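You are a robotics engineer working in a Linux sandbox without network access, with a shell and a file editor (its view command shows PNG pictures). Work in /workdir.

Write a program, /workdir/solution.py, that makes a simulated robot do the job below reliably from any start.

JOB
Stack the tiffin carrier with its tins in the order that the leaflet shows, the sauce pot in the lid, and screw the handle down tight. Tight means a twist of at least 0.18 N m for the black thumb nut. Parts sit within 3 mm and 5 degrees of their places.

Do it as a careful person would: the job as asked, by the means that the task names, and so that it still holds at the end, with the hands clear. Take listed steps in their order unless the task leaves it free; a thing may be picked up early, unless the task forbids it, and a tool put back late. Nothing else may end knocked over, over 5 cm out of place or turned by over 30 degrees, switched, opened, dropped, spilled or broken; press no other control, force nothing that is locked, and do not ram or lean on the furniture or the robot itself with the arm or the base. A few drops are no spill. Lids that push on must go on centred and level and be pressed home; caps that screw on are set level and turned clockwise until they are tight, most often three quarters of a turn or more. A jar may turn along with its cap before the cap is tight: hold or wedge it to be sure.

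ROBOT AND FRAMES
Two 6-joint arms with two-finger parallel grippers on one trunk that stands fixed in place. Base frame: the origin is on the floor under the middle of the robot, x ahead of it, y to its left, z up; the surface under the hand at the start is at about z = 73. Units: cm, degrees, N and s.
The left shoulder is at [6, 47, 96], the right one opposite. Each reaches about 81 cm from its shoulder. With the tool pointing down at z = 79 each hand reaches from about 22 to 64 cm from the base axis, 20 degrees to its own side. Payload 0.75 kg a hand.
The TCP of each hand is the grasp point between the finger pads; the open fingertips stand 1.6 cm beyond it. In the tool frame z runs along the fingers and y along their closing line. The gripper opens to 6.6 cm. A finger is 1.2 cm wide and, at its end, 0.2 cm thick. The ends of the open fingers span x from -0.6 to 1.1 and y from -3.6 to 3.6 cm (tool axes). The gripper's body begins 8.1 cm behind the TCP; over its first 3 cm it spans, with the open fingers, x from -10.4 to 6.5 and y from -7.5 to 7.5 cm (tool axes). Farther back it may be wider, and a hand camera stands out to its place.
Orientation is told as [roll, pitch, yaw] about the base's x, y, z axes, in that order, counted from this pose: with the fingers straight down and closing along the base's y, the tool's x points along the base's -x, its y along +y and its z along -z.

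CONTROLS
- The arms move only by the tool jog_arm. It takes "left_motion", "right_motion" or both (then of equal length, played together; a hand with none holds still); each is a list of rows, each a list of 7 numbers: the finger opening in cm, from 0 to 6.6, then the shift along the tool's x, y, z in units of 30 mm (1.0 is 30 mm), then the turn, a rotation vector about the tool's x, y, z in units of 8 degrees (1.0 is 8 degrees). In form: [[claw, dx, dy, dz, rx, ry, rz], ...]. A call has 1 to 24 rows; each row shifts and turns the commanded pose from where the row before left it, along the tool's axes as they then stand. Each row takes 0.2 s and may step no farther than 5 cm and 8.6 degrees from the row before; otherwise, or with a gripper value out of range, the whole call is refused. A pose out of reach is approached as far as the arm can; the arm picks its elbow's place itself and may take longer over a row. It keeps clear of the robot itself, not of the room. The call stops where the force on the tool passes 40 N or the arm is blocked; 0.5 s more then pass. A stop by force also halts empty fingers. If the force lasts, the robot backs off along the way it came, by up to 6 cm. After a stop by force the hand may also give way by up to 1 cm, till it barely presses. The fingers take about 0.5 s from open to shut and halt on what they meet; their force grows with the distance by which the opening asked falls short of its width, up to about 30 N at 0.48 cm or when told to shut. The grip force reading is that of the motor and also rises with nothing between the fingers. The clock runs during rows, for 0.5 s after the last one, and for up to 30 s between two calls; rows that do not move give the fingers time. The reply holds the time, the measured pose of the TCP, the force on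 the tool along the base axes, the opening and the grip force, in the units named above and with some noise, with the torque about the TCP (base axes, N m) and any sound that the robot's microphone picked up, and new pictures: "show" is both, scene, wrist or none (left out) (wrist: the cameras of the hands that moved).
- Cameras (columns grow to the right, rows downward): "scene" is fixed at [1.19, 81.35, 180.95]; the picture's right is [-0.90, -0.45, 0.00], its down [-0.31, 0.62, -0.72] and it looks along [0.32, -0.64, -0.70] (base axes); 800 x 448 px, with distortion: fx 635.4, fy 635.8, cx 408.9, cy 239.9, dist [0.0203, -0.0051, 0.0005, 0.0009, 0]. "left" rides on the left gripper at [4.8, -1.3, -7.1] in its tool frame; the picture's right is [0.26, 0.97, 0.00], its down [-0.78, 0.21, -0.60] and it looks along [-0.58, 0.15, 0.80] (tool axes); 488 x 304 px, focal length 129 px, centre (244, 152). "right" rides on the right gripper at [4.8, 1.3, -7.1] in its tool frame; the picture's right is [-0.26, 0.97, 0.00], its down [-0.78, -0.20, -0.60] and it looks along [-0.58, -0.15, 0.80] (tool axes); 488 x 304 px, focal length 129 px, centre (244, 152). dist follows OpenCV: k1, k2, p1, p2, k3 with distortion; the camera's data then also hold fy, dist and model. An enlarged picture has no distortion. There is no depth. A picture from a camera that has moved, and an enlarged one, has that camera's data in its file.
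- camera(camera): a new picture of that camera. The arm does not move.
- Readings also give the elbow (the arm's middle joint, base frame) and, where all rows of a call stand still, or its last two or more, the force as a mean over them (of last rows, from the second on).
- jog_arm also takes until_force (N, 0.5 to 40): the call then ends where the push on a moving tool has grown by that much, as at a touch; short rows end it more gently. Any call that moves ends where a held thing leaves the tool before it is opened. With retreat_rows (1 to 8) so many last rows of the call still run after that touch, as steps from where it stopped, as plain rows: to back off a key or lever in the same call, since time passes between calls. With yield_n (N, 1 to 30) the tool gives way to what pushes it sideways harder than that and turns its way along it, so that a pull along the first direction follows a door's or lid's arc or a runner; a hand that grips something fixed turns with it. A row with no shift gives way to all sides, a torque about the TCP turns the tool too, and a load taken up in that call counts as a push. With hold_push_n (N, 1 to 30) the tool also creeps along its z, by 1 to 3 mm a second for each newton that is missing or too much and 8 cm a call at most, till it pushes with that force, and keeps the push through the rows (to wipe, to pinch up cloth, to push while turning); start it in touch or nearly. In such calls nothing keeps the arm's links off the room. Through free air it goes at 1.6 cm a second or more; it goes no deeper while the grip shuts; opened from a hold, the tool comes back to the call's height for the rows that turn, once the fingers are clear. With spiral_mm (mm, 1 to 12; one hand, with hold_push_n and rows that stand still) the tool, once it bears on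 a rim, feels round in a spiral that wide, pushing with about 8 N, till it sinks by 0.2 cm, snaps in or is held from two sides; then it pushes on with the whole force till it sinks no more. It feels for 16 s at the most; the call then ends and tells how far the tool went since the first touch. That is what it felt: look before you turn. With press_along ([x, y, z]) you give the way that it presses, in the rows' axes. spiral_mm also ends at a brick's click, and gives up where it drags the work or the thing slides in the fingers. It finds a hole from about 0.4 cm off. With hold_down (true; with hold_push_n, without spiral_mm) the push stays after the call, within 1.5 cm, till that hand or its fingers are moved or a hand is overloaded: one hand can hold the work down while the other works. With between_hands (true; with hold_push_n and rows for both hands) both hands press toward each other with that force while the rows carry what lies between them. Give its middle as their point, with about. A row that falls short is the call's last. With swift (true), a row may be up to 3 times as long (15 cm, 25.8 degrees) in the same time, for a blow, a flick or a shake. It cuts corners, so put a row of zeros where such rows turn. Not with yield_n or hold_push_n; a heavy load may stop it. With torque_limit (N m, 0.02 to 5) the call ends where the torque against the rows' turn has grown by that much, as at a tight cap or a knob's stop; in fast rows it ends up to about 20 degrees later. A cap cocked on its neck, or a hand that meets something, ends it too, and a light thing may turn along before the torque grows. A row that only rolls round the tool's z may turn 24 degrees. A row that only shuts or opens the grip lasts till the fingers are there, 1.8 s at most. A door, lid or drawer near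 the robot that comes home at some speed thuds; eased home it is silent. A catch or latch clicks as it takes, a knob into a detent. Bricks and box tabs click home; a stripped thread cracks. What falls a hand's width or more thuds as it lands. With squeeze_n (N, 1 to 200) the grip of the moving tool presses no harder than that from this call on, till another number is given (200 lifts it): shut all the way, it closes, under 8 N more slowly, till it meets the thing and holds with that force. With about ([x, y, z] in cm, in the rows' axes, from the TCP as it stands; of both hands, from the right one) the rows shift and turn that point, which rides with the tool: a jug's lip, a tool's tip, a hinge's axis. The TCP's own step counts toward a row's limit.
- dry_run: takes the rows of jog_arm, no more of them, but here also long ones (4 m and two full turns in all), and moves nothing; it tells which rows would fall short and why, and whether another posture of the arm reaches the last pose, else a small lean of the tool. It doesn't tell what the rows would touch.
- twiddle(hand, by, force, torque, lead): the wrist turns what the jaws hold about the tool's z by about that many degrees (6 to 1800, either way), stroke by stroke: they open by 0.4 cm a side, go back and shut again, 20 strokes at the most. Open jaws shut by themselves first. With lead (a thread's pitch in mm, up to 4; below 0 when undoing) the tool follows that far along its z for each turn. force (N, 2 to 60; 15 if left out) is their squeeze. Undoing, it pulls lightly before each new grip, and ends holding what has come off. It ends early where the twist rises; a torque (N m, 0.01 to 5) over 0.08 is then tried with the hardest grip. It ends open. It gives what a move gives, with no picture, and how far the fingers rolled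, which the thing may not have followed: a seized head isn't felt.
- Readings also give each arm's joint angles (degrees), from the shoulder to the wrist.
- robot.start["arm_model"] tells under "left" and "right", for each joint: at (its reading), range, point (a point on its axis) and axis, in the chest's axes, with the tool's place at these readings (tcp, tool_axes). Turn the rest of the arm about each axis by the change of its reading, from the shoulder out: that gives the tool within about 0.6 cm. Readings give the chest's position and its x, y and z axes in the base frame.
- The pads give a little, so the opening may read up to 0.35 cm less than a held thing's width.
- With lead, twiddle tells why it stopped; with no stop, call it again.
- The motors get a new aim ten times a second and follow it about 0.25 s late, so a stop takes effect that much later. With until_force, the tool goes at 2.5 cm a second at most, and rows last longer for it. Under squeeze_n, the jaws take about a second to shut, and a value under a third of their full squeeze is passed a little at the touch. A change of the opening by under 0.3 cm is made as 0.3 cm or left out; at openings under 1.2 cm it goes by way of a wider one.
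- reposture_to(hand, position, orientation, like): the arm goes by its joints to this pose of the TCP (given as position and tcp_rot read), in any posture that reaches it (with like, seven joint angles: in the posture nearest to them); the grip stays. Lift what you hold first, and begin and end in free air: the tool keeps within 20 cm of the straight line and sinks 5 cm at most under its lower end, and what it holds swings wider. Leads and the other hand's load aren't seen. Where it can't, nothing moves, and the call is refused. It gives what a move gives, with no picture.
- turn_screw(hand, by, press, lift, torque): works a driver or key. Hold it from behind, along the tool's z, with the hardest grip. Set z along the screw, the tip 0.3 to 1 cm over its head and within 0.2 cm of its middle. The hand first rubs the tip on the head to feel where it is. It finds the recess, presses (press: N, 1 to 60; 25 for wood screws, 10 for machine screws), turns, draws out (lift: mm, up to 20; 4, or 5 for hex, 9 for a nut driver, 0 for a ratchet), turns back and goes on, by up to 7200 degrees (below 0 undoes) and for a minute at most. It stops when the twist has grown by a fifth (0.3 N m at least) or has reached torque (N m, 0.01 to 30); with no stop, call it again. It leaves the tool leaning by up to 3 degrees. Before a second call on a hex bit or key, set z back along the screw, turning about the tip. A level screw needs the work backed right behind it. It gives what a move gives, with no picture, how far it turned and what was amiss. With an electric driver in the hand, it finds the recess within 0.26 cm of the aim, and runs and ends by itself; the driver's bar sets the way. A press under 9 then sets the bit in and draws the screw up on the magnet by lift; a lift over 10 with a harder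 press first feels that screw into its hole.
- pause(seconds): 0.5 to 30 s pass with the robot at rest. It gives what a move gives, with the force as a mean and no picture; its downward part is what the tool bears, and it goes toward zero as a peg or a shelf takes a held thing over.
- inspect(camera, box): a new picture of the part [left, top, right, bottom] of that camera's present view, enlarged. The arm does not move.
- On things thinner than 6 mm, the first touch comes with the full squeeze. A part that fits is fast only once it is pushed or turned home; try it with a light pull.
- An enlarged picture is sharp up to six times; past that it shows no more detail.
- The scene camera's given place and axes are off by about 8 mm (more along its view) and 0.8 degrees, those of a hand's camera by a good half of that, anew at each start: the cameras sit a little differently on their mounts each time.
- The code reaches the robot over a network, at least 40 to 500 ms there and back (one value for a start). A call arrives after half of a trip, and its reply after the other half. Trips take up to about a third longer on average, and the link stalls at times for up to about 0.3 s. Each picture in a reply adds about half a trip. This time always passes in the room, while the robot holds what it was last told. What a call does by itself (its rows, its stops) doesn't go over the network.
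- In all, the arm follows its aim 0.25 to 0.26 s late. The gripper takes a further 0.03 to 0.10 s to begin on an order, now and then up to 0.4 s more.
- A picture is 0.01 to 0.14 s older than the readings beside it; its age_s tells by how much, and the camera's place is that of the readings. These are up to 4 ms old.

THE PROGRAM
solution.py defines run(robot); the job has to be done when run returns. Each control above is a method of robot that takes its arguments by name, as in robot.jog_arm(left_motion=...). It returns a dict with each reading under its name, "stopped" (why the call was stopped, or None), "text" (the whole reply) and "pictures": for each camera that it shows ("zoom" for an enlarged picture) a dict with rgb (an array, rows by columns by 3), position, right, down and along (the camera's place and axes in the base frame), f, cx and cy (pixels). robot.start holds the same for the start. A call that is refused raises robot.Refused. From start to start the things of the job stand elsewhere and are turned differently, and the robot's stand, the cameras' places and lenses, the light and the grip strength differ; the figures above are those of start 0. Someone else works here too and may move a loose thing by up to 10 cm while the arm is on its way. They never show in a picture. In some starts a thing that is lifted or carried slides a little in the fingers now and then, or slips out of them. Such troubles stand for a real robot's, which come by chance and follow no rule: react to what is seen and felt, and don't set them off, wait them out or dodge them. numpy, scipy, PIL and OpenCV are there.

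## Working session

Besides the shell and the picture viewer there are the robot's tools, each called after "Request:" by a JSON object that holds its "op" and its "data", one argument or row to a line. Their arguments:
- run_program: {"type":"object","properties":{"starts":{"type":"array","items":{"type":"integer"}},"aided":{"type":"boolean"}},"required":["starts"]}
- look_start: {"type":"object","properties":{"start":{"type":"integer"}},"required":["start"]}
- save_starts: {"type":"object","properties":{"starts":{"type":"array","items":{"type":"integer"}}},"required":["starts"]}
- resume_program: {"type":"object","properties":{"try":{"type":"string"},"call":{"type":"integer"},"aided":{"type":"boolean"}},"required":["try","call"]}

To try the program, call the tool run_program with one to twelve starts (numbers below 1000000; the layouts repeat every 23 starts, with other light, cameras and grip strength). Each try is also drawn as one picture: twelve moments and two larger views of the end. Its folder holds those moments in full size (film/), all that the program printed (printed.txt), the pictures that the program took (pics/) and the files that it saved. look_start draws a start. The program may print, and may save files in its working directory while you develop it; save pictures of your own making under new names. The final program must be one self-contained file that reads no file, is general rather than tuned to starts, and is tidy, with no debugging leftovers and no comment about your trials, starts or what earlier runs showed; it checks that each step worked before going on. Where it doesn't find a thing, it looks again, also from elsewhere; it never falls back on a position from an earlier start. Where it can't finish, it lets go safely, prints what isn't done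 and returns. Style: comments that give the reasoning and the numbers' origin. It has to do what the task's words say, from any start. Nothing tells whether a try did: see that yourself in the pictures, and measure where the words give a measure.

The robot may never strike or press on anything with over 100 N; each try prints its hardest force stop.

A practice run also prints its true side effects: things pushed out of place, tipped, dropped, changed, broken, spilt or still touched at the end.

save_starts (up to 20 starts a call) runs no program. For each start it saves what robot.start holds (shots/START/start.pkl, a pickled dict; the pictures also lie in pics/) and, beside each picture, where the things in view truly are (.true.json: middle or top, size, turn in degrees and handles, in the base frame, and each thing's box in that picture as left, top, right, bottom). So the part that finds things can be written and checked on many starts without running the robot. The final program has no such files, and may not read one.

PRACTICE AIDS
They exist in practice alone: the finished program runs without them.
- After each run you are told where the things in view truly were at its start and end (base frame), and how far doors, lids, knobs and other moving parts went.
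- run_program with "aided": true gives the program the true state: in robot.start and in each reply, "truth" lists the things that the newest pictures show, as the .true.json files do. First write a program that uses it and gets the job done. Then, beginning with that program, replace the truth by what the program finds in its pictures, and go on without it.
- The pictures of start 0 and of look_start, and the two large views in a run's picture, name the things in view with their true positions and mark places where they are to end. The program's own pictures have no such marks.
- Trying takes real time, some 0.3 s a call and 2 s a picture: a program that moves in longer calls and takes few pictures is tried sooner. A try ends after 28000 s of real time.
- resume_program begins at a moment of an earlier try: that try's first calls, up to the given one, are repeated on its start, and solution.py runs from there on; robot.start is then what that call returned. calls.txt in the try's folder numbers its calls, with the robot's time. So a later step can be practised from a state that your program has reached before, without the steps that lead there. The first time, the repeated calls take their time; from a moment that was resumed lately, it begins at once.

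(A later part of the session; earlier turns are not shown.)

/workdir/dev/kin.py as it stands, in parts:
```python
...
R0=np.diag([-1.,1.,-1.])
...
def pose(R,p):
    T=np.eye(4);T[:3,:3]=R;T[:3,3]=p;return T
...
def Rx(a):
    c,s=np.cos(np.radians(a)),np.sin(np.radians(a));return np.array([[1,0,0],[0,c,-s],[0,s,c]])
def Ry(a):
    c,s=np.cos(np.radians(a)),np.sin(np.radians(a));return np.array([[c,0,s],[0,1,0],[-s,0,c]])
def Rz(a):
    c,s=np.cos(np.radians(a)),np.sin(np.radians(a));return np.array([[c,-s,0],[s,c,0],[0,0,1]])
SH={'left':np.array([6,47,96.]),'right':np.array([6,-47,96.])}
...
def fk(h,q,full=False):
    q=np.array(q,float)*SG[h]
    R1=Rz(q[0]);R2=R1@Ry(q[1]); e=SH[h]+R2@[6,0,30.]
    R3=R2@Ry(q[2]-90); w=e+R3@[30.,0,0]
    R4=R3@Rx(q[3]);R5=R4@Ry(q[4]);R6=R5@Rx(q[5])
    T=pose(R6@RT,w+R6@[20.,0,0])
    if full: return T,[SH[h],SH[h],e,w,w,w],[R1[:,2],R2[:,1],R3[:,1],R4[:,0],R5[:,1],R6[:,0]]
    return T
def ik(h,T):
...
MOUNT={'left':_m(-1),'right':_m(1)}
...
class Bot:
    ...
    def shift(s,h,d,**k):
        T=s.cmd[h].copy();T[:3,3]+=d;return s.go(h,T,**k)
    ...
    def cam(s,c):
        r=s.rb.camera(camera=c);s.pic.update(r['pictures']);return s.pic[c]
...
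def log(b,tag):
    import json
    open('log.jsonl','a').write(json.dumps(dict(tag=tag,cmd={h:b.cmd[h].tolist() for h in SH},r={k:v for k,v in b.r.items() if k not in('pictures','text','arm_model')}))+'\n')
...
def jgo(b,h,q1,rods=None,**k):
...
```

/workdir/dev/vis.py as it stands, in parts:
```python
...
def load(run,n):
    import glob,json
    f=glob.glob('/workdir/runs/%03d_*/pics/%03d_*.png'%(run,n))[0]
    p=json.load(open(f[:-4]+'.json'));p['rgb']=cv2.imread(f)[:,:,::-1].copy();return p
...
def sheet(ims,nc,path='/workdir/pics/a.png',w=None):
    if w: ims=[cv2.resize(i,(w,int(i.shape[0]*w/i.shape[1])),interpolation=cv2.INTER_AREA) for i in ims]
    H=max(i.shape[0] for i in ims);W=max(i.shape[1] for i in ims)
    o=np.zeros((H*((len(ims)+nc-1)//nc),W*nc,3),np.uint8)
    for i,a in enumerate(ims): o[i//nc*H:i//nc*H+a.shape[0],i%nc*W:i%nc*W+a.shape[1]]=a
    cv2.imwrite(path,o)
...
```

```bash
cd /workdir; head -36 runs/011_start5/printed.txt
```

```text
vert5 
 [[-0.08  0.35  1.07  1.07  1.35  1.5   1.7   2.13]
 [-0.07 -0.09  0.14  0.14  0.12  0.11  0.03 -0.  ]
 [ 2.9   2.4   2.6   2.9   2.7   2.3   2.1   2.4 ]] 
  sd [0.52 0.08 0.25] q sd [0.   0.09 0.14 0.05 0.08 0.03]
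vert15 
 [[ 1.63  1.04  0.78  0.64  0.28  0.   -0.36 -1.85]
 [-0.04 -0.28  0.02  0.03 -0.02  0.   -0.05 -0.16]
 [ 0.6  -0.3  -1.   -1.3  -1.4  -2.2  -2.5  -4.6 ]] 
  sd [0.9  0.11 1.29] q sd [0.   0.07 0.27 0.   0.09 0.05]
vert1 
 [[-1.43 -2.14 -2.21 -2.15 -1.43 -1.51 -1.79 -1.51]
 [-0.19 -0.28 -0.21 -0.42 -0.19 -0.25 -0.23 -0.25]
 [-4.3  -5.1  -5.7  -5.2  -2.9  -3.   -3.4  -2.7 ]] 
  sd [0.32 0.07 1.18] q sd [0.   0.05 0.13 0.   0.07 0.07]
bias 
 [[-2.08 -1.66 -1.29 -1.03 -1.04 -0.96 -0.53 -1.17]
 [ 0.71  0.68  0.87  0.56  0.28  0.49  0.6   0.57]
 [-3.8  -2.6  -1.8  -1.4  -1.   -1.   -0.1  -0.9 ]] 
  sd [0.32 0.16 0.73] q sd [0.   0.   0.09 0.   0.05 0.05]
ramp y 
 [[-0.73 -0.57 -0.51  0.25  0.53  0.32  0.61  1.35  1.01  1.39  1.49  2.01]
 [ 0.69  0.96  0.88  0.62  0.46  0.55  1.73  2.11  2.34  2.81  3.16  3.48]
 [-0.4   0.7   0.4   2.2   1.8   1.    1.8   1.7   0.7   0.8   0.6   1.7 ]] 
  sd [0.78 1.06 0.6 ] q sd [0.14 0.13 0.19 0.16 0.07 0.3 ]
ramp -y 
 [[ 1.95  2.66  2.33  2.47  2.61  2.69  3.26  3.23  3.12  3.4   3.9   4.53]
 [ 3.7   3.79  4.03  4.02  4.01  3.15  3.11  2.69  2.2   2.04  1.01  0.9 ]
 [ 0.4   1.    0.    0.    0.   -0.3  -0.1  -0.1  -0.6  -0.8  -0.5   0.3 ]] 
  sd [0.63 1.1  0.46] q sd [0.14 0.13 0.14 0.14 0.07 0.26]
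ramp x 
 [[ 3.8   4.43  4.96  5.53  6.24  6.93  8.63  8.55  9.04 10.25 10.87 11.36]
 [ 0.67  0.55 -0.05  0.05  0.01 -0.18 -0.3  -0.36 -0.47 -0.33 -0.59 -0.69]
 [-1.8  -1.4  -0.9  -1.4  -1.1  -1.1  -1.3  -1.8  -1.2  -2.8  -0.9  -1.1 ]] 
  sd [2.31 0.33 0.52] q sd [0.06 0.46 0.69 0.05 0.21 0.08]
ramp -x 
```

```bash
cd /workdir; cat dev/kin.py > solution.py; cat >> solution.py <<'E'
SURVEY=[((28,-45,103),0,0,0),((46,-42,101),150,-25,0),((44,-30,102),95,0,15),((36,-8,102),45,10,-20),((42,-18,102),-70,0,10),((32,-24,104),10,10,0)]
def run(robot):
    b=Bot(robot)
    np.set_printoptions(precision=1,suppress=True,linewidth=200)
    park=np.array([0,-30,110,0,100,0.])
    for h in SH: b.shift(h,[0,0,max(0,103-b.cmd[h][2,3])])
    jgo(b,'right',park)
    for h,s in (('left',-1),('right',1)):
        for p,yaw,a,c in SURVEY:
            T=pose(Rz(s*yaw)@Ry(-a)@Rx(s*c)@R0,np.array(p)*[1,s,1]);q=ik(h,T);print(h,q)
            jgo(b,h,q);b.cam(h);log(b,'cal')
        jgo(b,h,park)
    b.cam('scene')
E
python - <<'E'
exec(open('/workdir/solution.py').read())
for p,yaw,a,c in SURVEY:
    T=pose(Rz(yaw)@Ry(-a)@Rx(c)@R0,p);print(ik('right',T).round(),(T@MOUNT['right'])[:3,2:].T.round(2))
print(fk('right',[0,-30,110,0,100,0.]))
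E
```

```text
[  5. -26. 121.  -0.  85.   5.] [[  0.58  -0.15  -0.8 ]
 [ 23.2  -43.7  110.1 ]]
[  16.   -2.  106.  -20.   60. -126.] [[-8.0000e-02  2.3000e-01 -9.7000e-01]
 [ 4.6520e+01 -4.3800e+01  1.0946e+02]]
[ 22.  21.  69.   4. 104. -72.] [[ -0.11   0.57  -0.81]
 [ 45.   -34.73 109.19]]
[ 61.  23.  68. -22.  85.  19.] [[  0.79   0.19  -0.59]
 [ 29.31  -9.53 107.3 ]]
[ 40.  14.  80.  -4.  77. 111.] [[  0.19  -0.55  -0.82]
 [ 40.4  -13.47 109.22]]
[ 45.  -8. 103.  -6.  76.  36.] [[ 7.2000e-01 -3.0000e-02 -6.9000e-01]
 [ 2.5900e+01 -2.3750e+01  1.1016e+02]]
[[-1.00000000e+00  0.00000000e+00 -7.49205225e-17  2.57403850e+01]
 [ 0.00000000e+00  1.00000000e+00  0.00000000e+00 -4.70000000e+01]
 [ 6.68229779e-17  0.00000000e+00 -1.00000000e+00  1.10190207e+02]
 [ 0.00000000e+00  0.00000000e+00  0.00000000e+00  1.00000000e+00]]
```

Request:
{"op": "run_program", "data": {
  "starts": [0,1,2,3,4,5,6,7,8,9,10,11],
  "aided": true
}}

```text
start 0: the program ran to its end; ended at 55 s after 30 calls; force stops 0; side effects: none; picture: runs/012_start0/film.png
truly, at the start (base frame, cm): green enamel tin middle [36.2, -23.2, 75.6], turned -95.0 degrees; red enamel tin middle [55.7, 15.2, 75.6], turned -176.0 degrees; white enamel tin middle [58.5, -31.8, 75.6], turned -90.0 degrees; yellow enamel tin middle [36.8, 0.3, 75.6], turned -117.0 degrees; carrier lid middle [60.4, 31.4, 74.6], turned 166.0 degrees; orange sauce pot middle [32.7, 25.7, 75.1], turned 108.0 degrees; carrier handle middle [55.3, -49.9, 76.4], turned -27.0 degrees; black thumb nut middle [40.4, -35.8, 74.8], turned 14.0 degrees; black thumb nut middle [41.9, -42.8, 74.8], turned 98.0 degrees; blue prep board middle [49.5, -11.3, 73.4], turned -90.0 degrees; carrier frame middle [52.5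, -11.3, 83.0], turned -90.0 degrees
truly, at the end (base frame, cm): green enamel tin middle [36.2, -23.2, 75.6], turned -95.0 degrees; red enamel tin middle [55.7, 15.2, 75.6], turned -176.0 degrees; white enamel tin middle [58.5, -31.8, 75.6], turned -90.0 degrees; yellow enamel tin middle [36.8, 0.3, 75.6], turned -117.0 degrees; carrier lid middle [60.4, 31.4, 74.6], turned 166.0 degrees; orange sauce pot middle [32.7, 25.7, 75.1], turned 108.0 degrees; carrier handle middle [55.3, -49.9, 76.4], turned -27.0 degrees; black thumb nut middle [40.4, -35.8, 74.8], turned 14.0 degrees; black thumb nut middle [41.9, -42.8, 74.8], turned 98.0 degrees
left [  5.2 -26.1 121.   -0.   85.1   5.2]
left [  15.8   -2.3  105.9  -20.5   60.  -126.5]
left [ 22.   21.4  69.3   4.5 103.5 -72.5]
left [ 61.2  23.4  67.9 -22.   85.3  19.1]
left [ 40.4  13.9  79.9  -3.6  76.8 110.9]
left [ 44.8  -7.7 103.1  -5.8  76.4  35.7]
right [  5.2 -26.1 121.   -0.   85.1   5.2]
right [  15.8   -2.3  105.9  -20.5   60.  -126.5]
right [ 22.   21.4  69.3   4.5 103.5 -72.5]
right [ 61.2  23.4  67.9 -22.   85.3  19.1]
right [ 40.4  13.9  79.9  -3.6  76.8 110.9]
right [ 44.8  -7.7 103.1  -5.8  76.4  35.7]

start 1: the program crashed; ended at 4 s after 3 calls; force stops 0; side effects: none; picture: runs/012_start1/film.png
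truly, at the start (base frame, cm): green enamel tin middle [32.2, -30.6, 75.6], turned 66.0 degrees; red enamel tin middle [53.5, 14.2, 75.6], turned -90.0 degrees; white enamel tin middle [53.5, -26.8, 75.6], turned -90.0 degrees; yellow enamel tin middle [35.8, 15.9, 75.6], turned 16.0 degrees; carrier lid middle [52.4, 39.7, 74.4], turned -72.0 degrees; orange sauce pot middle [30.9, 29.7, 75.1], turned 9.0 degrees; carrier handle middle [55.8, -46.2, 76.4], turned 62.0 degrees; black thumb nut middle [38.3, -10.3, 74.8], turned -53.0 degrees; black thumb nut middle [47.9, -38.1, 74.8], turned 9.0 degrees; carrier frame middle [47.5, -6.3, 83.0], turned -90.0 degrees; blue prep board middle [44.5, -6.3, 73.4], turned -90.0 degrees; tiffin leaflet middle [77.1, -10.7, 86.3], turned -94.0 degrees
truly, at the end (base frame, cm): green enamel tin middle [32.2, -30.6, 75.6], turned 66.0 degrees; red enamel tin middle [53.5, 14.2, 75.6], turned -90.0 degrees; white enamel tin middle [53.5, -26.8, 75.6], turned -90.0 degrees; yellow enamel tin middle [35.8, 15.9, 75.6], turned 16.0 degrees; carrier lid middle [52.4, 39.7, 74.4], turned -72.0 degrees; orange sauce pot middle [30.9, 29.7, 75.1], turned 9.0 degrees; carrier handle middle [55.8, -46.2, 76.4], turned 62.0 degrees; black thumb nut middle [38.3, -10.3, 74.8], turned -53.0 degrees; black thumb nut middle [47.9, -38.1, 74.8], turned 9.0 degrees; carrier frame middle [47.5, -6.3, 83.0], turned -90.0 degrees; blue prep board middle [44.5, -6.3, 73.4], turned -90.0 degrees; tiffin leaflet middle [77.1, -10.7, 86.3], turned -94.0 degrees
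left [  5.2 -26.1 121.   -0.   85.1   5.2]
Traceback (most recent call last):
  File "solution.py", line 136, in run
    jgo(b,h,q);b.cam(h);log(b,'cal')
    ~~~^^^^^^^
  File "solution.py", line 119, in jgo
    q0=ik(h,b.cmd[h]);Q,Ts=jpath(h,q0,q1)
                           ~~~~~^^^^^^^^^
  File "solution.py", line 115, in jpath
    Q=[q0+(q1-q0)*i/n for i in range(n+1)];Ts=[fk(h,q) for q in Q]
           ~~^~~
TypeError: unsupported operand type(s) for -: 'float' and 'NoneType'

start 2: the program ran to its end; ended at 58 s after 30 calls; force stops 0; side effects: none; picture: runs/012_start2/film.png
truly, at the start (base frame, cm): green enamel tin middle [38.0, -26.8, 75.6], turned -90.0 degrees; red enamel tin middle [53.5, 14.2, 75.6], turned -90.0 degrees; white enamel tin middle [52.5, -25.8, 75.6], turned 77.0 degrees; yellow enamel tin middle [36.6, 15.9, 75.6], turned 88.0 degrees; carrier lid middle [50.1, 37.8, 74.6], turned 157.0 degrees; orange sauce pot middle [31.5, 35.9, 75.1], turned -49.0 degrees; carrier handle middle [55.8, -43.7, 76.4], turned -9.0 degrees; black thumb nut middle [40.8, -50.1, 74.8], turned 126.0 degrees; black thumb nut middle [37.1, -43.3, 74.8], turned 28.0 degrees; carrier frame middle [47.5, -6.3, 83.0], turned -90.0 degrees; blue prep board middle [44.5, -6.3, 73.4], turned -90.0 degrees; tiffin leaflet middle [75.7, -3.2, 86.3], turned -84.0 degrees
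truly, at the end (base frame, cm): green enamel tin middle [38.0, -26.8, 75.6], turned -90.0 degrees; red enamel tin middle [53.5, 14.2, 75.6], turned -90.0 degrees; white enamel tin middle [52.5, -25.8, 75.6], turned 77.0 degrees; yellow enamel tin middle [36.6, 15.9, 75.6], turned 88.0 degrees; carrier lid middle [50.1, 37.8, 74.6], turned 157.0 degrees; orange sauce pot middle [31.5, 35.9, 75.1], turned -49.0 degrees; carrier handle middle [55.8, -43.7, 76.4], turned -9.0 degrees; black thumb nut middle [40.8, -50.1, 74.8], turned 126.0 degrees; black thumb nut middle [37.1, -43.3, 74.8], turned 28.0 degrees
left [  5.2 -26.1 121.   -0.   85.1   5.2]
left [  15.8   -2.3  105.9  -20.5   60.  -126.5]
left [ 22.   21.4  69.3   4.5 103.5 -72.5]
left [ 61.2  23.4  67.9 -22.   85.3  19.1]
left [ 40.4  13.9  79.9  -3.6  76.8 110.9]
left [ 44.8  -7.7 103.1  -5.8  76.4  35.7]
right [  5.2 -26.1 121.   -0.   85.1   5.2]
right [  15.8   -2.3  105.9  -20.5   60.  -126.5]
right [ 22.   21.4  69.3   4.5 103.5 -72.5]
right [ 61.2  23.4  67.9 -22.   85.3  19.1]
right [ 40.4  13.9  79.9  -3.6  76.8 110.9]
right [ 44.8  -7.7 103.1  -5.8  76.4  35.7]

start 3: the program crashed; ended at 5 s after 3 calls; force stops 0; side effects: none; picture: runs/012_start3/film.png
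truly, at the start (base frame, cm): green enamel tin middle [42.3, -42.6, 75.6], turned -83.0 degrees; red enamel tin middle [63.5, 14.2, 75.6], turned -90.0 degrees; white enamel tin middle [63.5, -26.8, 75.6], turned -90.0 degrees; yellow enamel tin middle [46.1, 14.2, 75.6], turned 150.0 degrees; carrier lid middle [63.1, 35.2, 74.6], turned 10.0 degrees; orange sauce pot middle [38.2, 38.5, 74.9], turned -33.0 degrees; carrier handle middle [60.1, -48.9, 76.4], turned -179.0 degrees; black thumb nut middle [46.9, -12.2, 74.8], turned 147.0 degrees; black thumb nut middle [63.2, -39.8, 74.8], turned -176.0 degrees; blue prep board middle [54.5, -6.3, 73.4], turned -90.0 degrees; carrier frame middle [57.5, -6.3, 83.0], turned -90.0 degrees
truly, at the end (base frame, cm): green enamel tin middle [42.3, -42.6, 75.6], turned -83.0 degrees; red enamel tin middle [63.5, 14.2, 75.6], turned -90.0 degrees; white enamel tin middle [63.5, -26.8, 75.6], turned -90.0 degrees; yellow enamel tin middle [46.1, 14.2, 75.6], turned 150.0 degrees; carrier lid middle [63.1, 35.2, 74.6], turned 10.0 degrees; orange sauce pot middle [38.2, 38.5, 74.9], turned -33.0 degrees; carrier handle middle [60.1, -48.9, 76.4], turned -179.0 degrees; black thumb nut middle [46.9, -12.2, 74.8], turned 147.0 degrees; black thumb nut middle [63.2, -39.8, 74.8], turned -176.0 degrees; blue prep board middle [54.5, -6.3, 73.4], turned -90.0 degrees; carrier frame middle [57.5, -6.3, 83.0], turned -90.0 degrees
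left [  5.2 -26.1 121.   -0.   85.1   5.2]
Traceback (most recent call last):
  File "solution.py", line 136, in run
    jgo(b,h,q);b.cam(h);log(b,'cal')
    ~~~^^^^^^^
  File "solution.py", line 119, in jgo
    q0=ik(h,b.cmd[h]);Q,Ts=jpath(h,q0,q1)
                           ~~~~~^^^^^^^^^
  File "solution.py", line 115, in jpath
    Q=[q0+(q1-q0)*i/n for i in range(n+1)];Ts=[fk(h,q) for q in Q]
           ~~^~~
TypeError: unsupported operand type(s) for -: 'float' and 'NoneType'

start 4: the program ran to its end; ended at 54 s after 30 calls; force stops 0; side effects: none; picture: runs/012_start4/film.png
truly, at the start (base frame, cm): green enamel tin middle [35.6, -33.2, 75.6], turned 169.0 degrees; red enamel tin middle [53.5, 14.2, 75.6], turned -90.0 degrees; white enamel tin middle [53.5, -26.8, 75.6], turned -90.0 degrees; yellow enamel tin middle [32.5, 11.8, 75.6], turned 81.0 degrees; carrier lid middle [50.0, 38.1, 74.5], turned -153.0 degrees; orange sauce pot middle [26.4, 31.9, 74.9], turned 139.0 degrees; carrier handle middle [51.0, -42.8, 76.4], turned 0.0 degrees; black thumb nut middle [42.4, -47.5, 74.8], turned 29.0 degrees; black thumb nut middle [53.8, -52.0, 74.0], turned -15.0 degrees; carrier frame middle [47.5, -6.3, 83.0], turned -90.0 degrees; blue prep board middle [44.5, -6.3, 73.4], turned -90.0 degrees
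truly, at the end (base frame, cm): green enamel tin middle [35.6, -33.2, 75.6], turned 169.0 degrees; red enamel tin middle [53.5, 14.2, 75.6], turned -90.0 degrees; white enamel tin middle [53.5, -26.8, 75.6], turned -90.0 degrees; yellow enamel tin middle [32.5, 11.8, 75.6], turned 81.0 degrees; carrier lid middle [50.0, 38.1, 74.5], turned -153.0 degrees; orange sauce pot middle [26.4, 31.9, 74.9], turned 139.0 degrees; carrier handle middle [51.0, -42.8, 76.4], turned 0.0 degrees; black thumb nut middle [42.4, -47.5, 74.8], turned 29.0 degrees; black thumb nut middle [53.8, -52.0, 74.0], turned -15.0 degrees
left [  5.2 -26.1 121.   -0.   85.1   5.2]
left [  15.8   -2.3  105.9  -20.5   60.  -126.5]
left [ 22.   21.4  69.3   4.5 103.5 -72.5]
left [ 61.2  23.4  67.9 -22.   85.3  19.1]
left [ 40.4  13.9  79.9  -3.6  76.8 110.9]
left [ 44.8  -7.7 103.1  -5.8  76.4  35.7]
right [  5.2 -26.1 121.   -0.   85.1   5.2]
right [  15.8   -2.3  105.9  -20.5   60.  -126.5]
right [ 22.   21.4  69.3   4.5 103.5 -72.5]
right [ 61.2  23.4  67.9 -22.   85.3  19.1]
right [ 40.4  13.9  79.9  -3.6  76.8 110.9]
right [ 44.8  -7.7 103.1  -5.8  76.4  35.7]

start 5: the program crashed; ended at 4 s after 3 calls; force stops 0; side effects: none; picture: runs/012_start5/film.png
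truly, at the start (base frame, cm): green enamel tin middle [38.0, -26.8, 75.6], turned -90.0 degrees; red enamel tin middle [53.5, 14.2, 75.6], turned -90.0 degrees; white enamel tin middle [53.5, -26.8, 75.6], turned -90.0 degrees; yellow enamel tin middle [32.9, 17.9, 75.6], turned 98.0 degrees; carrier lid middle [51.8, 36.0, 74.6], turned -157.0 degrees; orange sauce pot middle [37.8, 34.1, 75.1], turned -163.0 degrees; carrier handle middle [51.4, -48.8, 76.4], turned -21.0 degrees; black thumb nut middle [37.8, -45.9, 74.8], turned 65.0 degrees; black thumb nut middle [32.9, -45.1, 74.8], turned -177.0 degrees; carrier frame middle [47.5, -6.3, 83.0], turned -90.0 degrees; blue prep board middle [44.5, -6.3, 73.4], turned -90.0 degrees; tiffin leaflet middle [74.8, -8.6, 86.3], turned -91.0 degrees
truly, at the end (base frame, cm): green enamel tin middle [38.0, -26.8, 75.6], turned -90.0 degrees; red enamel tin middle [53.5, 14.2, 75.6], turned -90.0 degrees; white enamel tin middle [53.5, -26.8, 75.6], turned -90.0 degrees; yellow enamel tin middle [32.9, 17.9, 75.6], turned 98.0 degrees; carrier lid middle [51.8, 36.0, 74.6], turned -157.0 degrees; orange sauce pot middle [37.8, 34.1, 75.1], turned -163.0 degrees; carrier handle middle [51.4, -48.8, 76.4], turned -21.0 degrees; black thumb nut middle [37.8, -45.9, 74.8], turned 65.0 degrees; black thumb nut middle [32.9, -45.1, 74.8], turned -177.0 degrees; carrier frame middle [47.5, -6.3, 83.0], turned -90.0 degrees; blue prep board middle [44.5, -6.3, 73.4], turned -90.0 degrees; tiffin leaflet middle [74.8, -8.6, 86.3], turned -91.0 degrees
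left [  5.2 -26.1 121.   -0.   85.1   5.2]
Traceback (most recent call last):
  File "solution.py", line 136, in run
    jgo(b,h,q);b.cam(h);log(b,'cal')
    ~~~^^^^^^^
  File "solution.py", line 119, in jgo
    q0=ik(h,b.cmd[h]);Q,Ts=jpath(h,q0,q1)
                           ~~~~~^^^^^^^^^
  File "solution.py", line 115, in jpath
    Q=[q0+(q1-q0)*i/n for i in range(n+1)];Ts=[fk(h,q) for q in Q]
           ~~^~~
TypeError: unsupported operand type(s) for -: 'float' and 'NoneType'

start 6: the program crashed; ended at 4 s after 3 calls; force stops 0; side effects: none; picture: runs/012_start6/film.png
truly, at the start (base frame, cm): green enamel tin middle [33.0, -26.8, 75.6], turned -90.0 degrees; red enamel tin middle [48.4, 12.5, 75.6], turned -93.0 degrees; white enamel tin middle [48.3, -29.3, 75.6], turned 71.0 degrees; yellow enamel tin middle [27.5, 6.5, 75.6], turned 89.0 degrees; carrier lid middle [50.4, 32.7, 74.6], turned 23.0 degrees; orange sauce pot middle [28.1, 30.1, 75.1], turned -89.0 degrees; carrier handle middle [42.0, -49.3, 76.4], turned -15.0 degrees; black thumb nut middle [26.9, -40.5, 74.8], turned 151.0 degrees; black thumb nut middle [39.8, -42.9, 74.8], turned 132.0 degrees; carrier frame middle [42.5, -6.3, 83.0], turned -90.0 degrees; blue prep board middle [39.5, -6.3, 73.4], turned -90.0 degrees; tiffin leaflet middle [70.7, -7.9, 86.3], turned -87.0 degrees
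truly, at the end (base frame, cm): green enamel tin middle [33.0, -26.8, 75.6], turned -90.0 degrees; red enamel tin middle [48.4, 12.5, 75.6], turned -93.0 degrees; white enamel tin middle [48.3, -29.3, 75.6], turned 71.0 degrees; yellow enamel tin middle [27.5, 6.5, 75.6], turned 89.0 degrees; carrier lid middle [50.4, 32.7, 74.6], turned 23.0 degrees; orange sauce pot middle [28.1, 30.1, 75.1], turned -89.0 degrees; carrier handle middle [42.0, -49.3, 76.4], turned -15.0 degrees; black thumb nut middle [26.9, -40.5, 74.8], turned 151.0 degrees; black thumb nut middle [39.8, -42.9, 74.8], turned 132.0 degrees; carrier frame middle [42.5, -6.3, 83.0], turned -90.0 degrees; blue prep board middle [39.5, -6.3, 73.4], turned -90.0 degrees
left [  5.2 -26.1 121.   -0.   85.1   5.2]
Traceback (most recent call last):
  File "solution.py", line 136, in run
    jgo(b,h,q);b.cam(h);log(b,'cal')
    ~~~^^^^^^^
  File "solution.py", line 119, in jgo
    q0=ik(h,b.cmd[h]);Q,Ts=jpath(h,q0,q1)
                           ~~~~~^^^^^^^^^
  File "solution.py", line 115, in jpath
    Q=[q0+(q1-q0)*i/n for i in range(n+1)];Ts=[fk(h,q) for q in Q]
           ~~^~~
TypeError: unsupported operand type(s) for -: 'float' and 'NoneType'

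start 7: the program crashed; ended at 4 s after 3 calls; force stops 0; side effects: none; picture: runs/012_start7/film.png
truly, at the start (base frame, cm): green enamel tin middle [28.7, -32.9, 75.6], turned -157.0 degrees; red enamel tin middle [42.5, 9.8, 75.6], turned 146.0 degrees; white enamel tin middle [48.5, -31.8, 75.6], turned -90.0 degrees; yellow enamel tin middle [25.8, -12.8, 75.6], turned 84.0 degrees; carrier lid middle [40.5, 33.5, 74.5], turned -5.0 degrees; orange sauce pot middle [33.5, 23.4, 75.1], turned -95.0 degrees; carrier handle middle [48.2, -51.9, 76.4], turned 166.0 degrees; black thumb nut middle [35.7, -52.3, 74.8], turned 158.0 degrees; black thumb nut middle [39.9, -45.1, 74.8], turned 35.0 degrees; carrier frame middle [42.5, -11.3, 83.0], turned -90.0 degrees; blue prep board middle [39.5, -11.3, 73.4], turned -90.0 degrees; tiffin leaflet middle [71.6, -10.5, 86.3], turned -83.0 degrees
truly, at the end (base frame, cm): green enamel tin middle [28.7, -32.9, 75.6], turned -157.0 degrees; red enamel tin middle [42.5, 9.8, 75.6], turned 146.0 degrees; white enamel tin middle [48.5, -31.8, 75.6], turned -90.0 degrees; yellow enamel tin middle [25.8, -12.8, 75.6], turned 84.0 degrees; carrier lid middle [40.5, 33.5, 74.5], turned -5.0 degrees; orange sauce pot middle [33.5, 23.4, 75.1], turned -95.0 degrees; carrier handle middle [48.2, -51.9, 76.4], turned 166.0 degrees; black thumb nut middle [35.7, -52.3, 74.8], turned 158.0 degrees; black thumb nut middle [39.9, -45.1, 74.8], turned 35.0 degrees; carrier frame middle [42.5, -11.3, 83.0], turned -90.0 degrees; blue prep board middle [39.5, -11.3, 73.4], turned -90.0 degrees; tiffin leaflet middle [71.6, -10.5, 86.3], turned -83.0 degrees
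left [  5.2 -26.1 121.   -0.   85.1   5.2]
Traceback (most recent call last):
  File "solution.py", line 136, in run
    jgo(b,h,q);b.cam(h);log(b,'cal')
    ~~~^^^^^^^
  File "solution.py", line 119, in jgo
    q0=ik(h,b.cmd[h]);Q,Ts=jpath(h,q0,q1)
                           ~~~~~^^^^^^^^^
  File "solution.py", line 115, in jpath
    Q=[q0+(q1-q0)*i/n for i in range(n+1)];Ts=[fk(h,q) for q in Q]
           ~~^~~
TypeError: unsupported operand type(s) for -: 'float' and 'NoneType'

start 8: the program ran to its end; ended at 62 s after 30 calls; force stops 0; side effects: none; picture: runs/012_start8/film.png
truly, at the start (base frame, cm): green enamel tin middle [30.9, -12.1, 75.6], turned -112.0 degrees; red enamel tin middle [53.5, 14.2, 75.6], turned -90.0 degrees; white enamel tin middle [50.5, -30.6, 75.6], turned 43.0 degrees; yellow enamel tin middle [38.0, 14.2, 75.6], turned -90.0 degrees; carrier lid middle [51.6, 37.0, 74.6], turned -23.0 degrees; orange sauce pot middle [27.6, 9.0, 75.1], turned -14.0 degrees; carrier handle middle [37.4, -52.2, 76.1], turned -143.0 degrees; black thumb nut middle [25.7, -31.5, 74.3], turned -90.0 degrees; black thumb nut middle [53.5, -48.4, 74.8], turned -32.0 degrees; carrier frame middle [47.5, -6.3, 83.0], turned -90.0 degrees; blue prep board middle [44.5, -6.3, 73.4], turned -90.0 degrees
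truly, at the end (base frame, cm): green enamel tin middle [30.9, -12.1, 75.6], turned -112.0 degrees; red enamel tin middle [53.5, 14.2, 75.6], turned -90.0 degrees; white enamel tin middle [50.5, -30.6, 75.6], turned 43.0 degrees; yellow enamel tin middle [38.0, 14.2, 75.6], turned -90.0 degrees; carrier lid middle [51.6, 37.0, 74.6], turned -23.0 degrees; orange sauce pot middle [27.6, 9.0, 75.1], turned -14.0 degrees; carrier handle middle [37.4, -52.2, 76.1], turned -143.0 degrees; black thumb nut middle [25.7, -31.5, 74.3], turned -90.0 degrees; black thumb nut middle [53.5, -48.4, 74.8], turned -32.0 degrees
left [  5.2 -26.1 121.   -0.   85.1   5.2]
left [  15.8   -2.3  105.9  -20.5   60.  -126.5]
left [ 22.   21.4  69.3   4.5 103.5 -72.5]
left [ 61.2  23.4  67.9 -22.   85.3  19.1]
left [ 40.4  13.9  79.9  -3.6  76.8 110.9]
left [ 44.8  -7.7 103.1  -5.8  76.4  35.7]
right [  5.2 -26.1 121.   -0.   85.1   5.2]
right [  15.8   -2.3  105.9  -20.5   60.  -126.5]
right [ 22.   21.4  69.3   4.5 103.5 -72.5]
right [ 61.2  23.4  67.9 -22.   85.3  19.1]
right [ 40.4  13.9  79.9  -3.6  76.8 110.9]
right [ 44.8  -7.7 103.1  -5.8  76.4  35.7]

start 9: the program crashed; ended at 4 s after 3 calls; force stops 0; side effects: none; picture: runs/012_start9/film.png
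truly, at the start (base frame, cm): green enamel tin middle [34.4, -26.8, 75.6], turned -94.0 degrees; red enamel tin middle [53.5, 14.2, 75.6], turned -90.0 degrees; white enamel tin middle [43.7, -51.1, 75.5], turned 1.0 degrees; yellow enamel tin middle [33.3, -1.1, 75.6], turned 96.0 degrees; carrier lid middle [46.5, 35.2, 74.6], turned 100.0 degrees; orange sauce pot middle [30.4, 29.1, 75.1], turned 98.0 degrees; carrier handle middle [51.3, -34.5, 76.4], turned 73.0 degrees; black thumb nut middle [44.2, -30.1, 74.8], turned 21.0 degrees; black thumb nut middle [31.3, -51.2, 74.1], turned 26.0 degrees; carrier frame middle [47.5, -6.3, 83.0], turned -90.0 degrees; blue prep board middle [44.5, -6.3, 73.4], turned -90.0 degrees; tiffin leaflet middle [76.8, -3.9, 86.3], turned -82.0 degrees
truly, at the end (base frame, cm): green enamel tin middle [34.4, -26.8, 75.6], turned -94.0 degrees; red enamel tin middle [53.5, 14.2, 75.6], turned -90.0 degrees; white enamel tin middle [43.7, -51.1, 75.5], turned 1.0 degrees; yellow enamel tin middle [33.3, -1.1, 75.6], turned 96.0 degrees; carrier lid middle [46.5, 35.2, 74.6], turned 100.0 degrees; orange sauce pot middle [30.4, 29.1, 75.1], turned 98.0 degrees; carrier handle middle [51.3, -34.5, 76.4], turned 73.0 degrees; black thumb nut middle [44.2, -30.1, 74.8], turned 21.0 degrees; black thumb nut middle [31.3, -51.2, 74.1], turned 26.0 degrees; carrier frame middle [47.5, -6.3, 83.0], turned -90.0 degrees; blue prep board middle [44.5, -6.3, 73.4], turned -90.0 degrees; tiffin leaflet middle [76.8, -3.9, 86.3], turned -82.0 degrees
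left [  5.2 -26.1 121.   -0.   85.1   5.2]
Traceback (most recent call last):
  File "solution.py", line 136, in run
    jgo(b,h,q);b.cam(h);log(b,'cal')
    ~~~^^^^^^^
  File "solution.py", line 119, in jgo
    q0=ik(h,b.cmd[h]);Q,Ts=jpath(h,q0,q1)
                           ~~~~~^^^^^^^^^
  File "solution.py", line 115, in jpath
    Q=[q0+(q1-q0)*i/n for i in range(n+1)];Ts=[fk(h,q) for q in Q]
           ~~^~~
TypeError: unsupported operand type(s) for -: 'float' and 'NoneType'

start 10: the program ran to its end; ended at 61 s after 30 calls; force stops 0; side effects: none; picture: runs/012_start10/film.png
truly, at the start (base frame, cm): green enamel tin middle [48.0, -26.8, 75.6], turned -90.0 degrees; red enamel tin middle [61.0, 15.2, 75.6], turned -89.0 degrees; white enamel tin middle [63.5, -26.8, 75.6], turned -90.0 degrees; yellow enamel tin middle [43.1, 16.4, 75.6], turned -52.0 degrees; carrier lid middle [62.4, 37.9, 74.6], turned -13.0 degrees; orange sauce pot middle [38.6, 32.5, 75.1], turned -111.0 degrees; carrier handle middle [57.9, -47.1, 76.1], turned -103.0 degrees; black thumb nut middle [68.4, -47.0, 74.8], turned -25.0 degrees; black thumb nut middle [35.0, -41.4, 74.3], turned 90.0 degrees; blue prep board middle [54.5, -6.3, 73.4], turned -90.0 degrees; carrier frame middle [57.5, -6.3, 83.0], turned -90.0 degrees
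truly, at the end (base frame, cm): green enamel tin middle [48.0, -26.8, 75.6], turned -90.0 degrees; red enamel tin middle [61.0, 15.2, 75.6], turned -89.0 degrees; white enamel tin middle [63.5, -26.8, 75.6], turned -90.0 degrees; yellow enamel tin middle [43.1, 16.4, 75.6], turned -52.0 degrees; carrier lid middle [62.4, 37.9, 74.6], turned -13.0 degrees; orange sauce pot middle [38.6, 32.5, 75.1], turned -111.0 degrees; carrier handle middle [57.9, -47.1, 76.1], turned -103.0 degrees; black thumb nut middle [68.4, -47.0, 74.8], turned -25.0 degrees; black thumb nut middle [35.0, -41.4, 74.3], turned 90.0 degrees
left [  5.2 -26.1 121.   -0.   85.1   5.2]
left [  15.8   -2.3  105.9  -20.5   60.  -126.5]
left [ 22.   21.4  69.3   4.5 103.5 -72.5]
left [ 61.2  23.4  67.9 -22.   85.3  19.1]
left [ 40.4  13.9  79.9  -3.6  76.8 110.9]
left [ 44.8  -7.7 103.1  -5.8  76.4  35.7]
right [  5.2 -26.1 121.   -0.   85.1   5.2]
right [  15.8   -2.3  105.9  -20.5   60.  -126.5]
right [ 22.   21.4  69.3   4.5 103.5 -72.5]
right [ 61.2  23.4  67.9 -22.   85.3  19.1]
right [ 40.4  13.9  79.9  -3.6  76.8 110.9]
right [ 44.8  -7.7 103.1  -5.8  76.4  35.7]

start 11: the program crashed; ended at 4 s after 3 calls; force stops 0; side effects: none; picture: runs/012_start11/film.png
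truly, at the start (base frame, cm): green enamel tin middle [26.5, -22.8, 75.6], turned -103.0 degrees; red enamel tin middle [49.2, 11.5, 75.6], turned 85.0 degrees; white enamel tin middle [48.5, -31.8, 75.6], turned -90.0 degrees; yellow enamel tin middle [33.0, 9.2, 75.6], turned -90.0 degrees; carrier lid middle [53.3, 31.9, 74.6], turned -108.0 degrees; orange sauce pot middle [35.4, 26.2, 75.1], turned 111.0 degrees; carrier handle middle [52.0, -49.1, 76.4], turned 156.0 degrees; black thumb nut middle [28.0, -49.5, 74.8], turned -81.0 degrees; black thumb nut middle [23.9, -38.8, 74.8], turned -130.0 degrees; carrier frame middle [42.5, -11.3, 83.0], turned -90.0 degrees; blue prep board middle [39.5, -11.3, 73.4], turned -90.0 degrees
truly, at the end (base frame, cm): green enamel tin middle [26.5, -22.8, 75.6], turned -103.0 degrees; red enamel tin middle [49.2, 11.5, 75.6], turned 85.0 degrees; white enamel tin middle [48.5, -31.8, 75.6], turned -90.0 degrees; yellow enamel tin middle [33.0, 9.2, 75.6], turned -90.0 degrees; carrier lid middle [53.3, 31.9, 74.6], turned -108.0 degrees; orange sauce pot middle [35.4, 26.2, 75.1], turned 111.0 degrees; carrier handle middle [52.0, -49.1, 76.4], turned 156.0 degrees; black thumb nut middle [28.0, -49.5, 74.8], turned -81.0 degrees; black thumb nut middle [23.9, -38.8, 74.8], turned -130.0 degrees; carrier frame middle [42.5, -11.3, 83.0], turned -90.0 degrees; blue prep board middle [39.5, -11.3, 73.4], turned -90.0 degrees
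left [  5.2 -26.1 121.   -0.   85.1   5.2]
Traceback (most recent call last):
  File "solution.py", line 136, in run
    jgo(b,h,q);b.cam(h);log(b,'cal')
    ~~~^^^^^^^
  File "solution.py", line 119, in jgo
    q0=ik(h,b.cmd[h]);Q,Ts=jpath(h,q0,q1)
                           ~~~~~^^^^^^^^^
  File "solution.py", line 115, in jpath
    Q=[q0+(q1-q0)*i/n for i in range(n+1)];Ts=[fk(h,q) for q in Q]
           ~~^~~
TypeError: unsupported operand type(s) for -: 'float' and 'NoneType'
```

```bash
cd /workdir; python - <<'E'
import json,glob
for s in range(23):
    seen={}
    for f in glob.glob(f'shots/{s}/pics/*.true.json'):
        for t in json.load(open(f))['things']: seen[(t['name'],tuple(t['centre']))]=t
    b=[t for t in seen.values() if 'board' in t['name']][0]
    o=[(t['name'].split()[-1],t['centre'],t['tilt'],t['yaw'],t['foot_top_z']) for t in seen.values() if (t['tilt']>1 or t['foot_top_z'][0]<73.7) and 'board' not in t['name'] and 'leaf' not in t['name']]
    print(s,len(seen),b['centre'][:2],o)
E
sed -i "s/    for h in SH: b.shift(h,\[0,0,max(0,103-b.cmd\[h\]\[2,3\])\])/    for h in SH: jgo(b,h,ik(h,b.cmd[h])+[0,-10,0,0,5,0])/; s/;print(h,q)//" solution.py; tail -12 solution.py
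python - <<'E'
import cv2,glob,sys
sys.path.insert(0,'/workdir/dev')
from vis import *
fs=[f for f in sorted(glob.glob('/workdir/runs/012_start10/pics/*.png')) if '/000' not in f and 'scene' not in f]
sheet([cv2.imread(f) for f in fs],3)
E
```

```text
0 11 [49.5, -11.3] []
1 12 [44.5, -6.3] [('lid', [52.4, 39.7, 74.4], 5, -72.0, [72.9, 76.0])]
2 12 [44.5, -6.3] [('lid', [50.1, 37.8, 74.6], 8, 157.0, [72.6, 76.6])]
3 11 [54.5, -6.3] [('pot', [38.2, 38.5, 74.9], 20, -33.0, [72.6, 77.3])]
4 11 [44.5, -6.3] [('lid', [50.0, 38.1, 74.5], 8, -153.0, [72.6, 76.5]), ('pot', [26.4, 31.9, 74.9], 17, 139.0, [72.7, 77.1]), ('nut', [53.8, -52.0, 74.0], 0, -15.0, [73.0, 75.0])]
5 12 [44.5, -6.3] []
6 12 [39.5, -6.3] []
7 12 [39.5, -11.3] [('lid', [40.5, 33.5, 74.5], 7, -5.0, [72.9, 76.1])]
8 11 [44.5, -6.3] [('handle', [37.4, -52.2, 76.1], 4, -143.0, [73.0, 79.3]), ('nut', [25.7, -31.5, 74.3], 90, -90.0, [72.8, 75.9])]
9 12 [44.5, -6.3] [('tin', [43.7, -51.1, 75.5], 8, 1.0, [73.0, 78.1]), ('nut', [31.3, -51.2, 74.1], 7, 26.0, [72.9, 75.3])]
10 11 [54.5, -6.3] [('lid', [62.4, 37.9, 74.6], 8, -13.0, [72.7, 76.4]), ('handle', [57.9, -47.1, 76.1], 4, -103.0, [73.0, 79.3]), ('nut', [35.0, -41.4, 74.3], 90, 90.0, [72.4, 76.1])]
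11 11 [39.5, -11.3] []
12 11 [49.5, -6.3] [('handle', [40.7, -53.1, 74.0], 92, 1.0, [72.8, 75.2])]
13 12 [44.5, -16.3] [('pot', [28.4, 28.5, 74.9], 19, -161.0, [72.7, 77.2])]
14 11 [44.5, -6.3] []
15 11 [44.5, -6.3] []
16 12 [44.5, -6.3] [('nut', [47.1, -52.1, 74.3], 90, 167.0, [72.8, 75.8])]
17 11 [39.5, -11.3] [('nut', [20.9, -35.2, 74.3], 90, -94.0, [72.9, 75.7]), ('nut', [33.7, -57.2, 74.0], 0, -83.0, [73.0, 75.0])]
18 12 [44.5, -6.3] []
19 11 [44.5, -11.3] [('lid', [49.4, 33.0, 74.6], 6, 129.0, [72.6, 76.5]), ('handle', [39.7, -56.1, 76.1], 4, -67.0, [73.0, 79.3])]
20 11 [49.5, -6.3] [('lid', [54.9, 38.6, 74.5], 6, -122.0, [72.7, 76.3]), ('handle', [32.3, -46.5, 76.1], 4, 77.0, [73.0, 79.3])]
21 11 [44.5, -6.3] [('pot', [30.8, 38.7, 74.9], 18, -169.0, [72.8, 77.0]), ('nut', [35.2, -54.0, 74.0], 180, 14.0, [73.0, 75.0])]
22 12 [44.5, -6.3] [('nut', [44.8, -51.8, 74.0], 0, 81.0, [73.0, 75.0]), ('nut', [50.8, -52.2, 74.0], 0, 86.0, [73.0, 75.0])]
def run(robot):
    b=Bot(robot)
    np.set_printoptions(precision=1,suppress=True,linewidth=200)
    park=np.array([0,-30,110,0,100,0.])
    for h in SH: jgo(b,h,ik(h,b.cmd[h])+[0,-10,0,0,5,0])
    jgo(b,'right',park)
    for h,s in (('left',-1),('right',1)):
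        for p,yaw,a,c in SURVEY:
            T=pose(Rz(s*yaw)@Ry(-a)@Rx(s*c)@R0,np.array(p)*[1,s,1]);q=ik(h,T)
            jgo(b,h,q);b.cam(h);log(b,'cal')
        jgo(b,h,park)
    b.cam('scene')
```

View /workdir/pics/a.png

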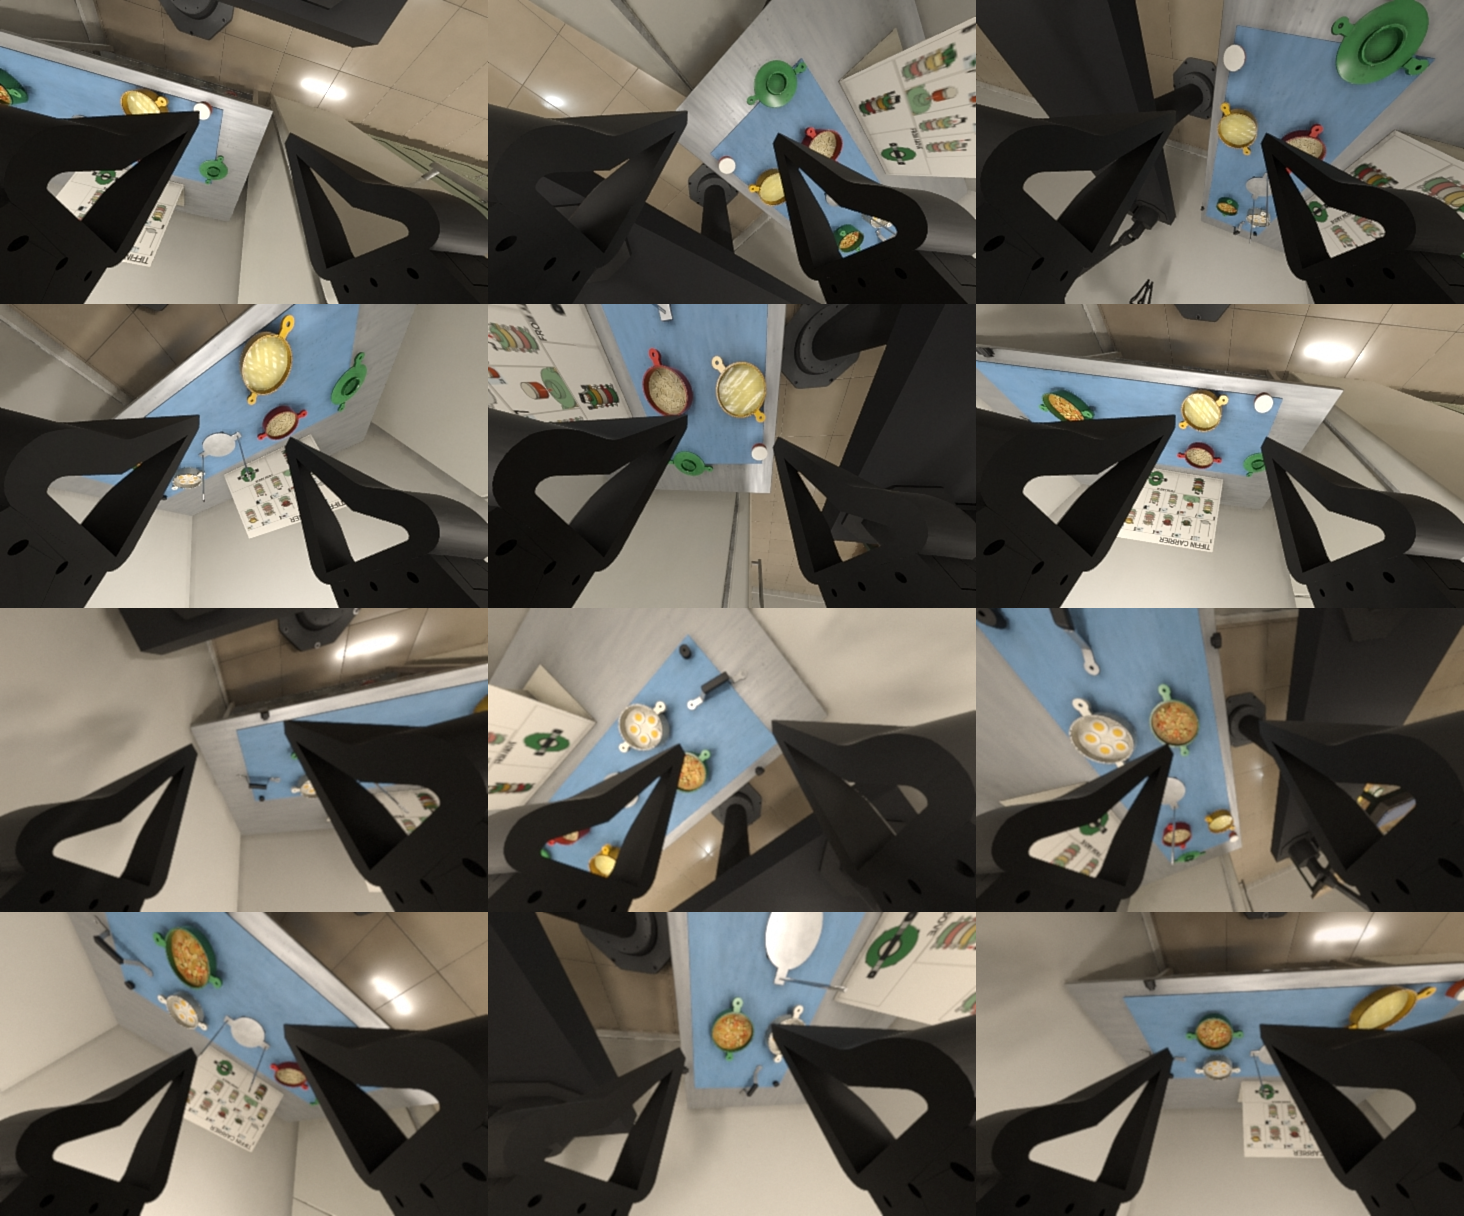

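```bash
cd /workdir; cat dev/kin.py > solution.py; cat >> solution.py <<'E'
SURVEY=[((31,-42,103),0,0,0),((51,-42,103),0,8,0),((44,-30,102),100,0,12),((50,-17,103),15,15,0),((46,-13,103),15,52,0),((33,-13,103),0,0,-8),((42,-26,102),-75,0,-10)]
def run(robot):
    b=Bot(robot)
    park=np.array([0,-30,110,0,100,0.])
    for h in SH: jgo(b,h,ik(h,b.cmd[h])+[0,-10,0,0,5,0])
    jgo(b,'right',park)
    for h,s in (('left',-1),('right',1)):
        for p,yaw,a,c in SURVEY:
            T=pose(Rz(s*yaw)@Ry(-a)@Rx(s*c)@R0,np.array(p)*[1,s,1]);q=ik(h,T)
            jgo(b,h,q);b.cam(h);log(b,'cal')
            if a>40: robot.inspect(camera=h,box=[122,0,366,152])
        jgo(b,h,park)
E
python - <<'E'
exec(open('/workdir/solution.py').read())
for p,yaw,a,c in SURVEY:
    T=pose(Rz(yaw)@Ry(-a)@Rx(c)@R0,p);print(ik('right',T).round(),(T@MOUNT['right'])[:3,2:].T.round(2).tolist())
E
```

```text
[ 11. -19. 116.  -0.  84.  11.] [[0.58, -0.15, -0.8], [26.2, -40.7, 110.1]]
[ 7. 13. 79. -1. 80.  7.] [[0.68, -0.15, -0.71], [45.26, -40.7, 109.36]]
[ 23.  20.  72.   3. 100. -77.] [[-0.12, 0.57, -0.82], [45.03, -34.69, 109.22]]
[36. 26. 61. -5. 80. 22.] [[0.78, 0.05, -0.62], [43.41, -17.42, 108.62]]
[ 50.   9. 100. -50.  36.  67.] [[0.99, 0.11, -0.04], [37.4, -13.96, 103.59]]
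[54. 19. 70. -5. 97. 53.] [[0.58, -0.26, -0.77], [28.2, -10.72, 109.85]]
[ 29.  18.  74.   2.  98. 104.] [[-0.13, -0.63, -0.76], [43.19, -20.71, 108.77]]
```

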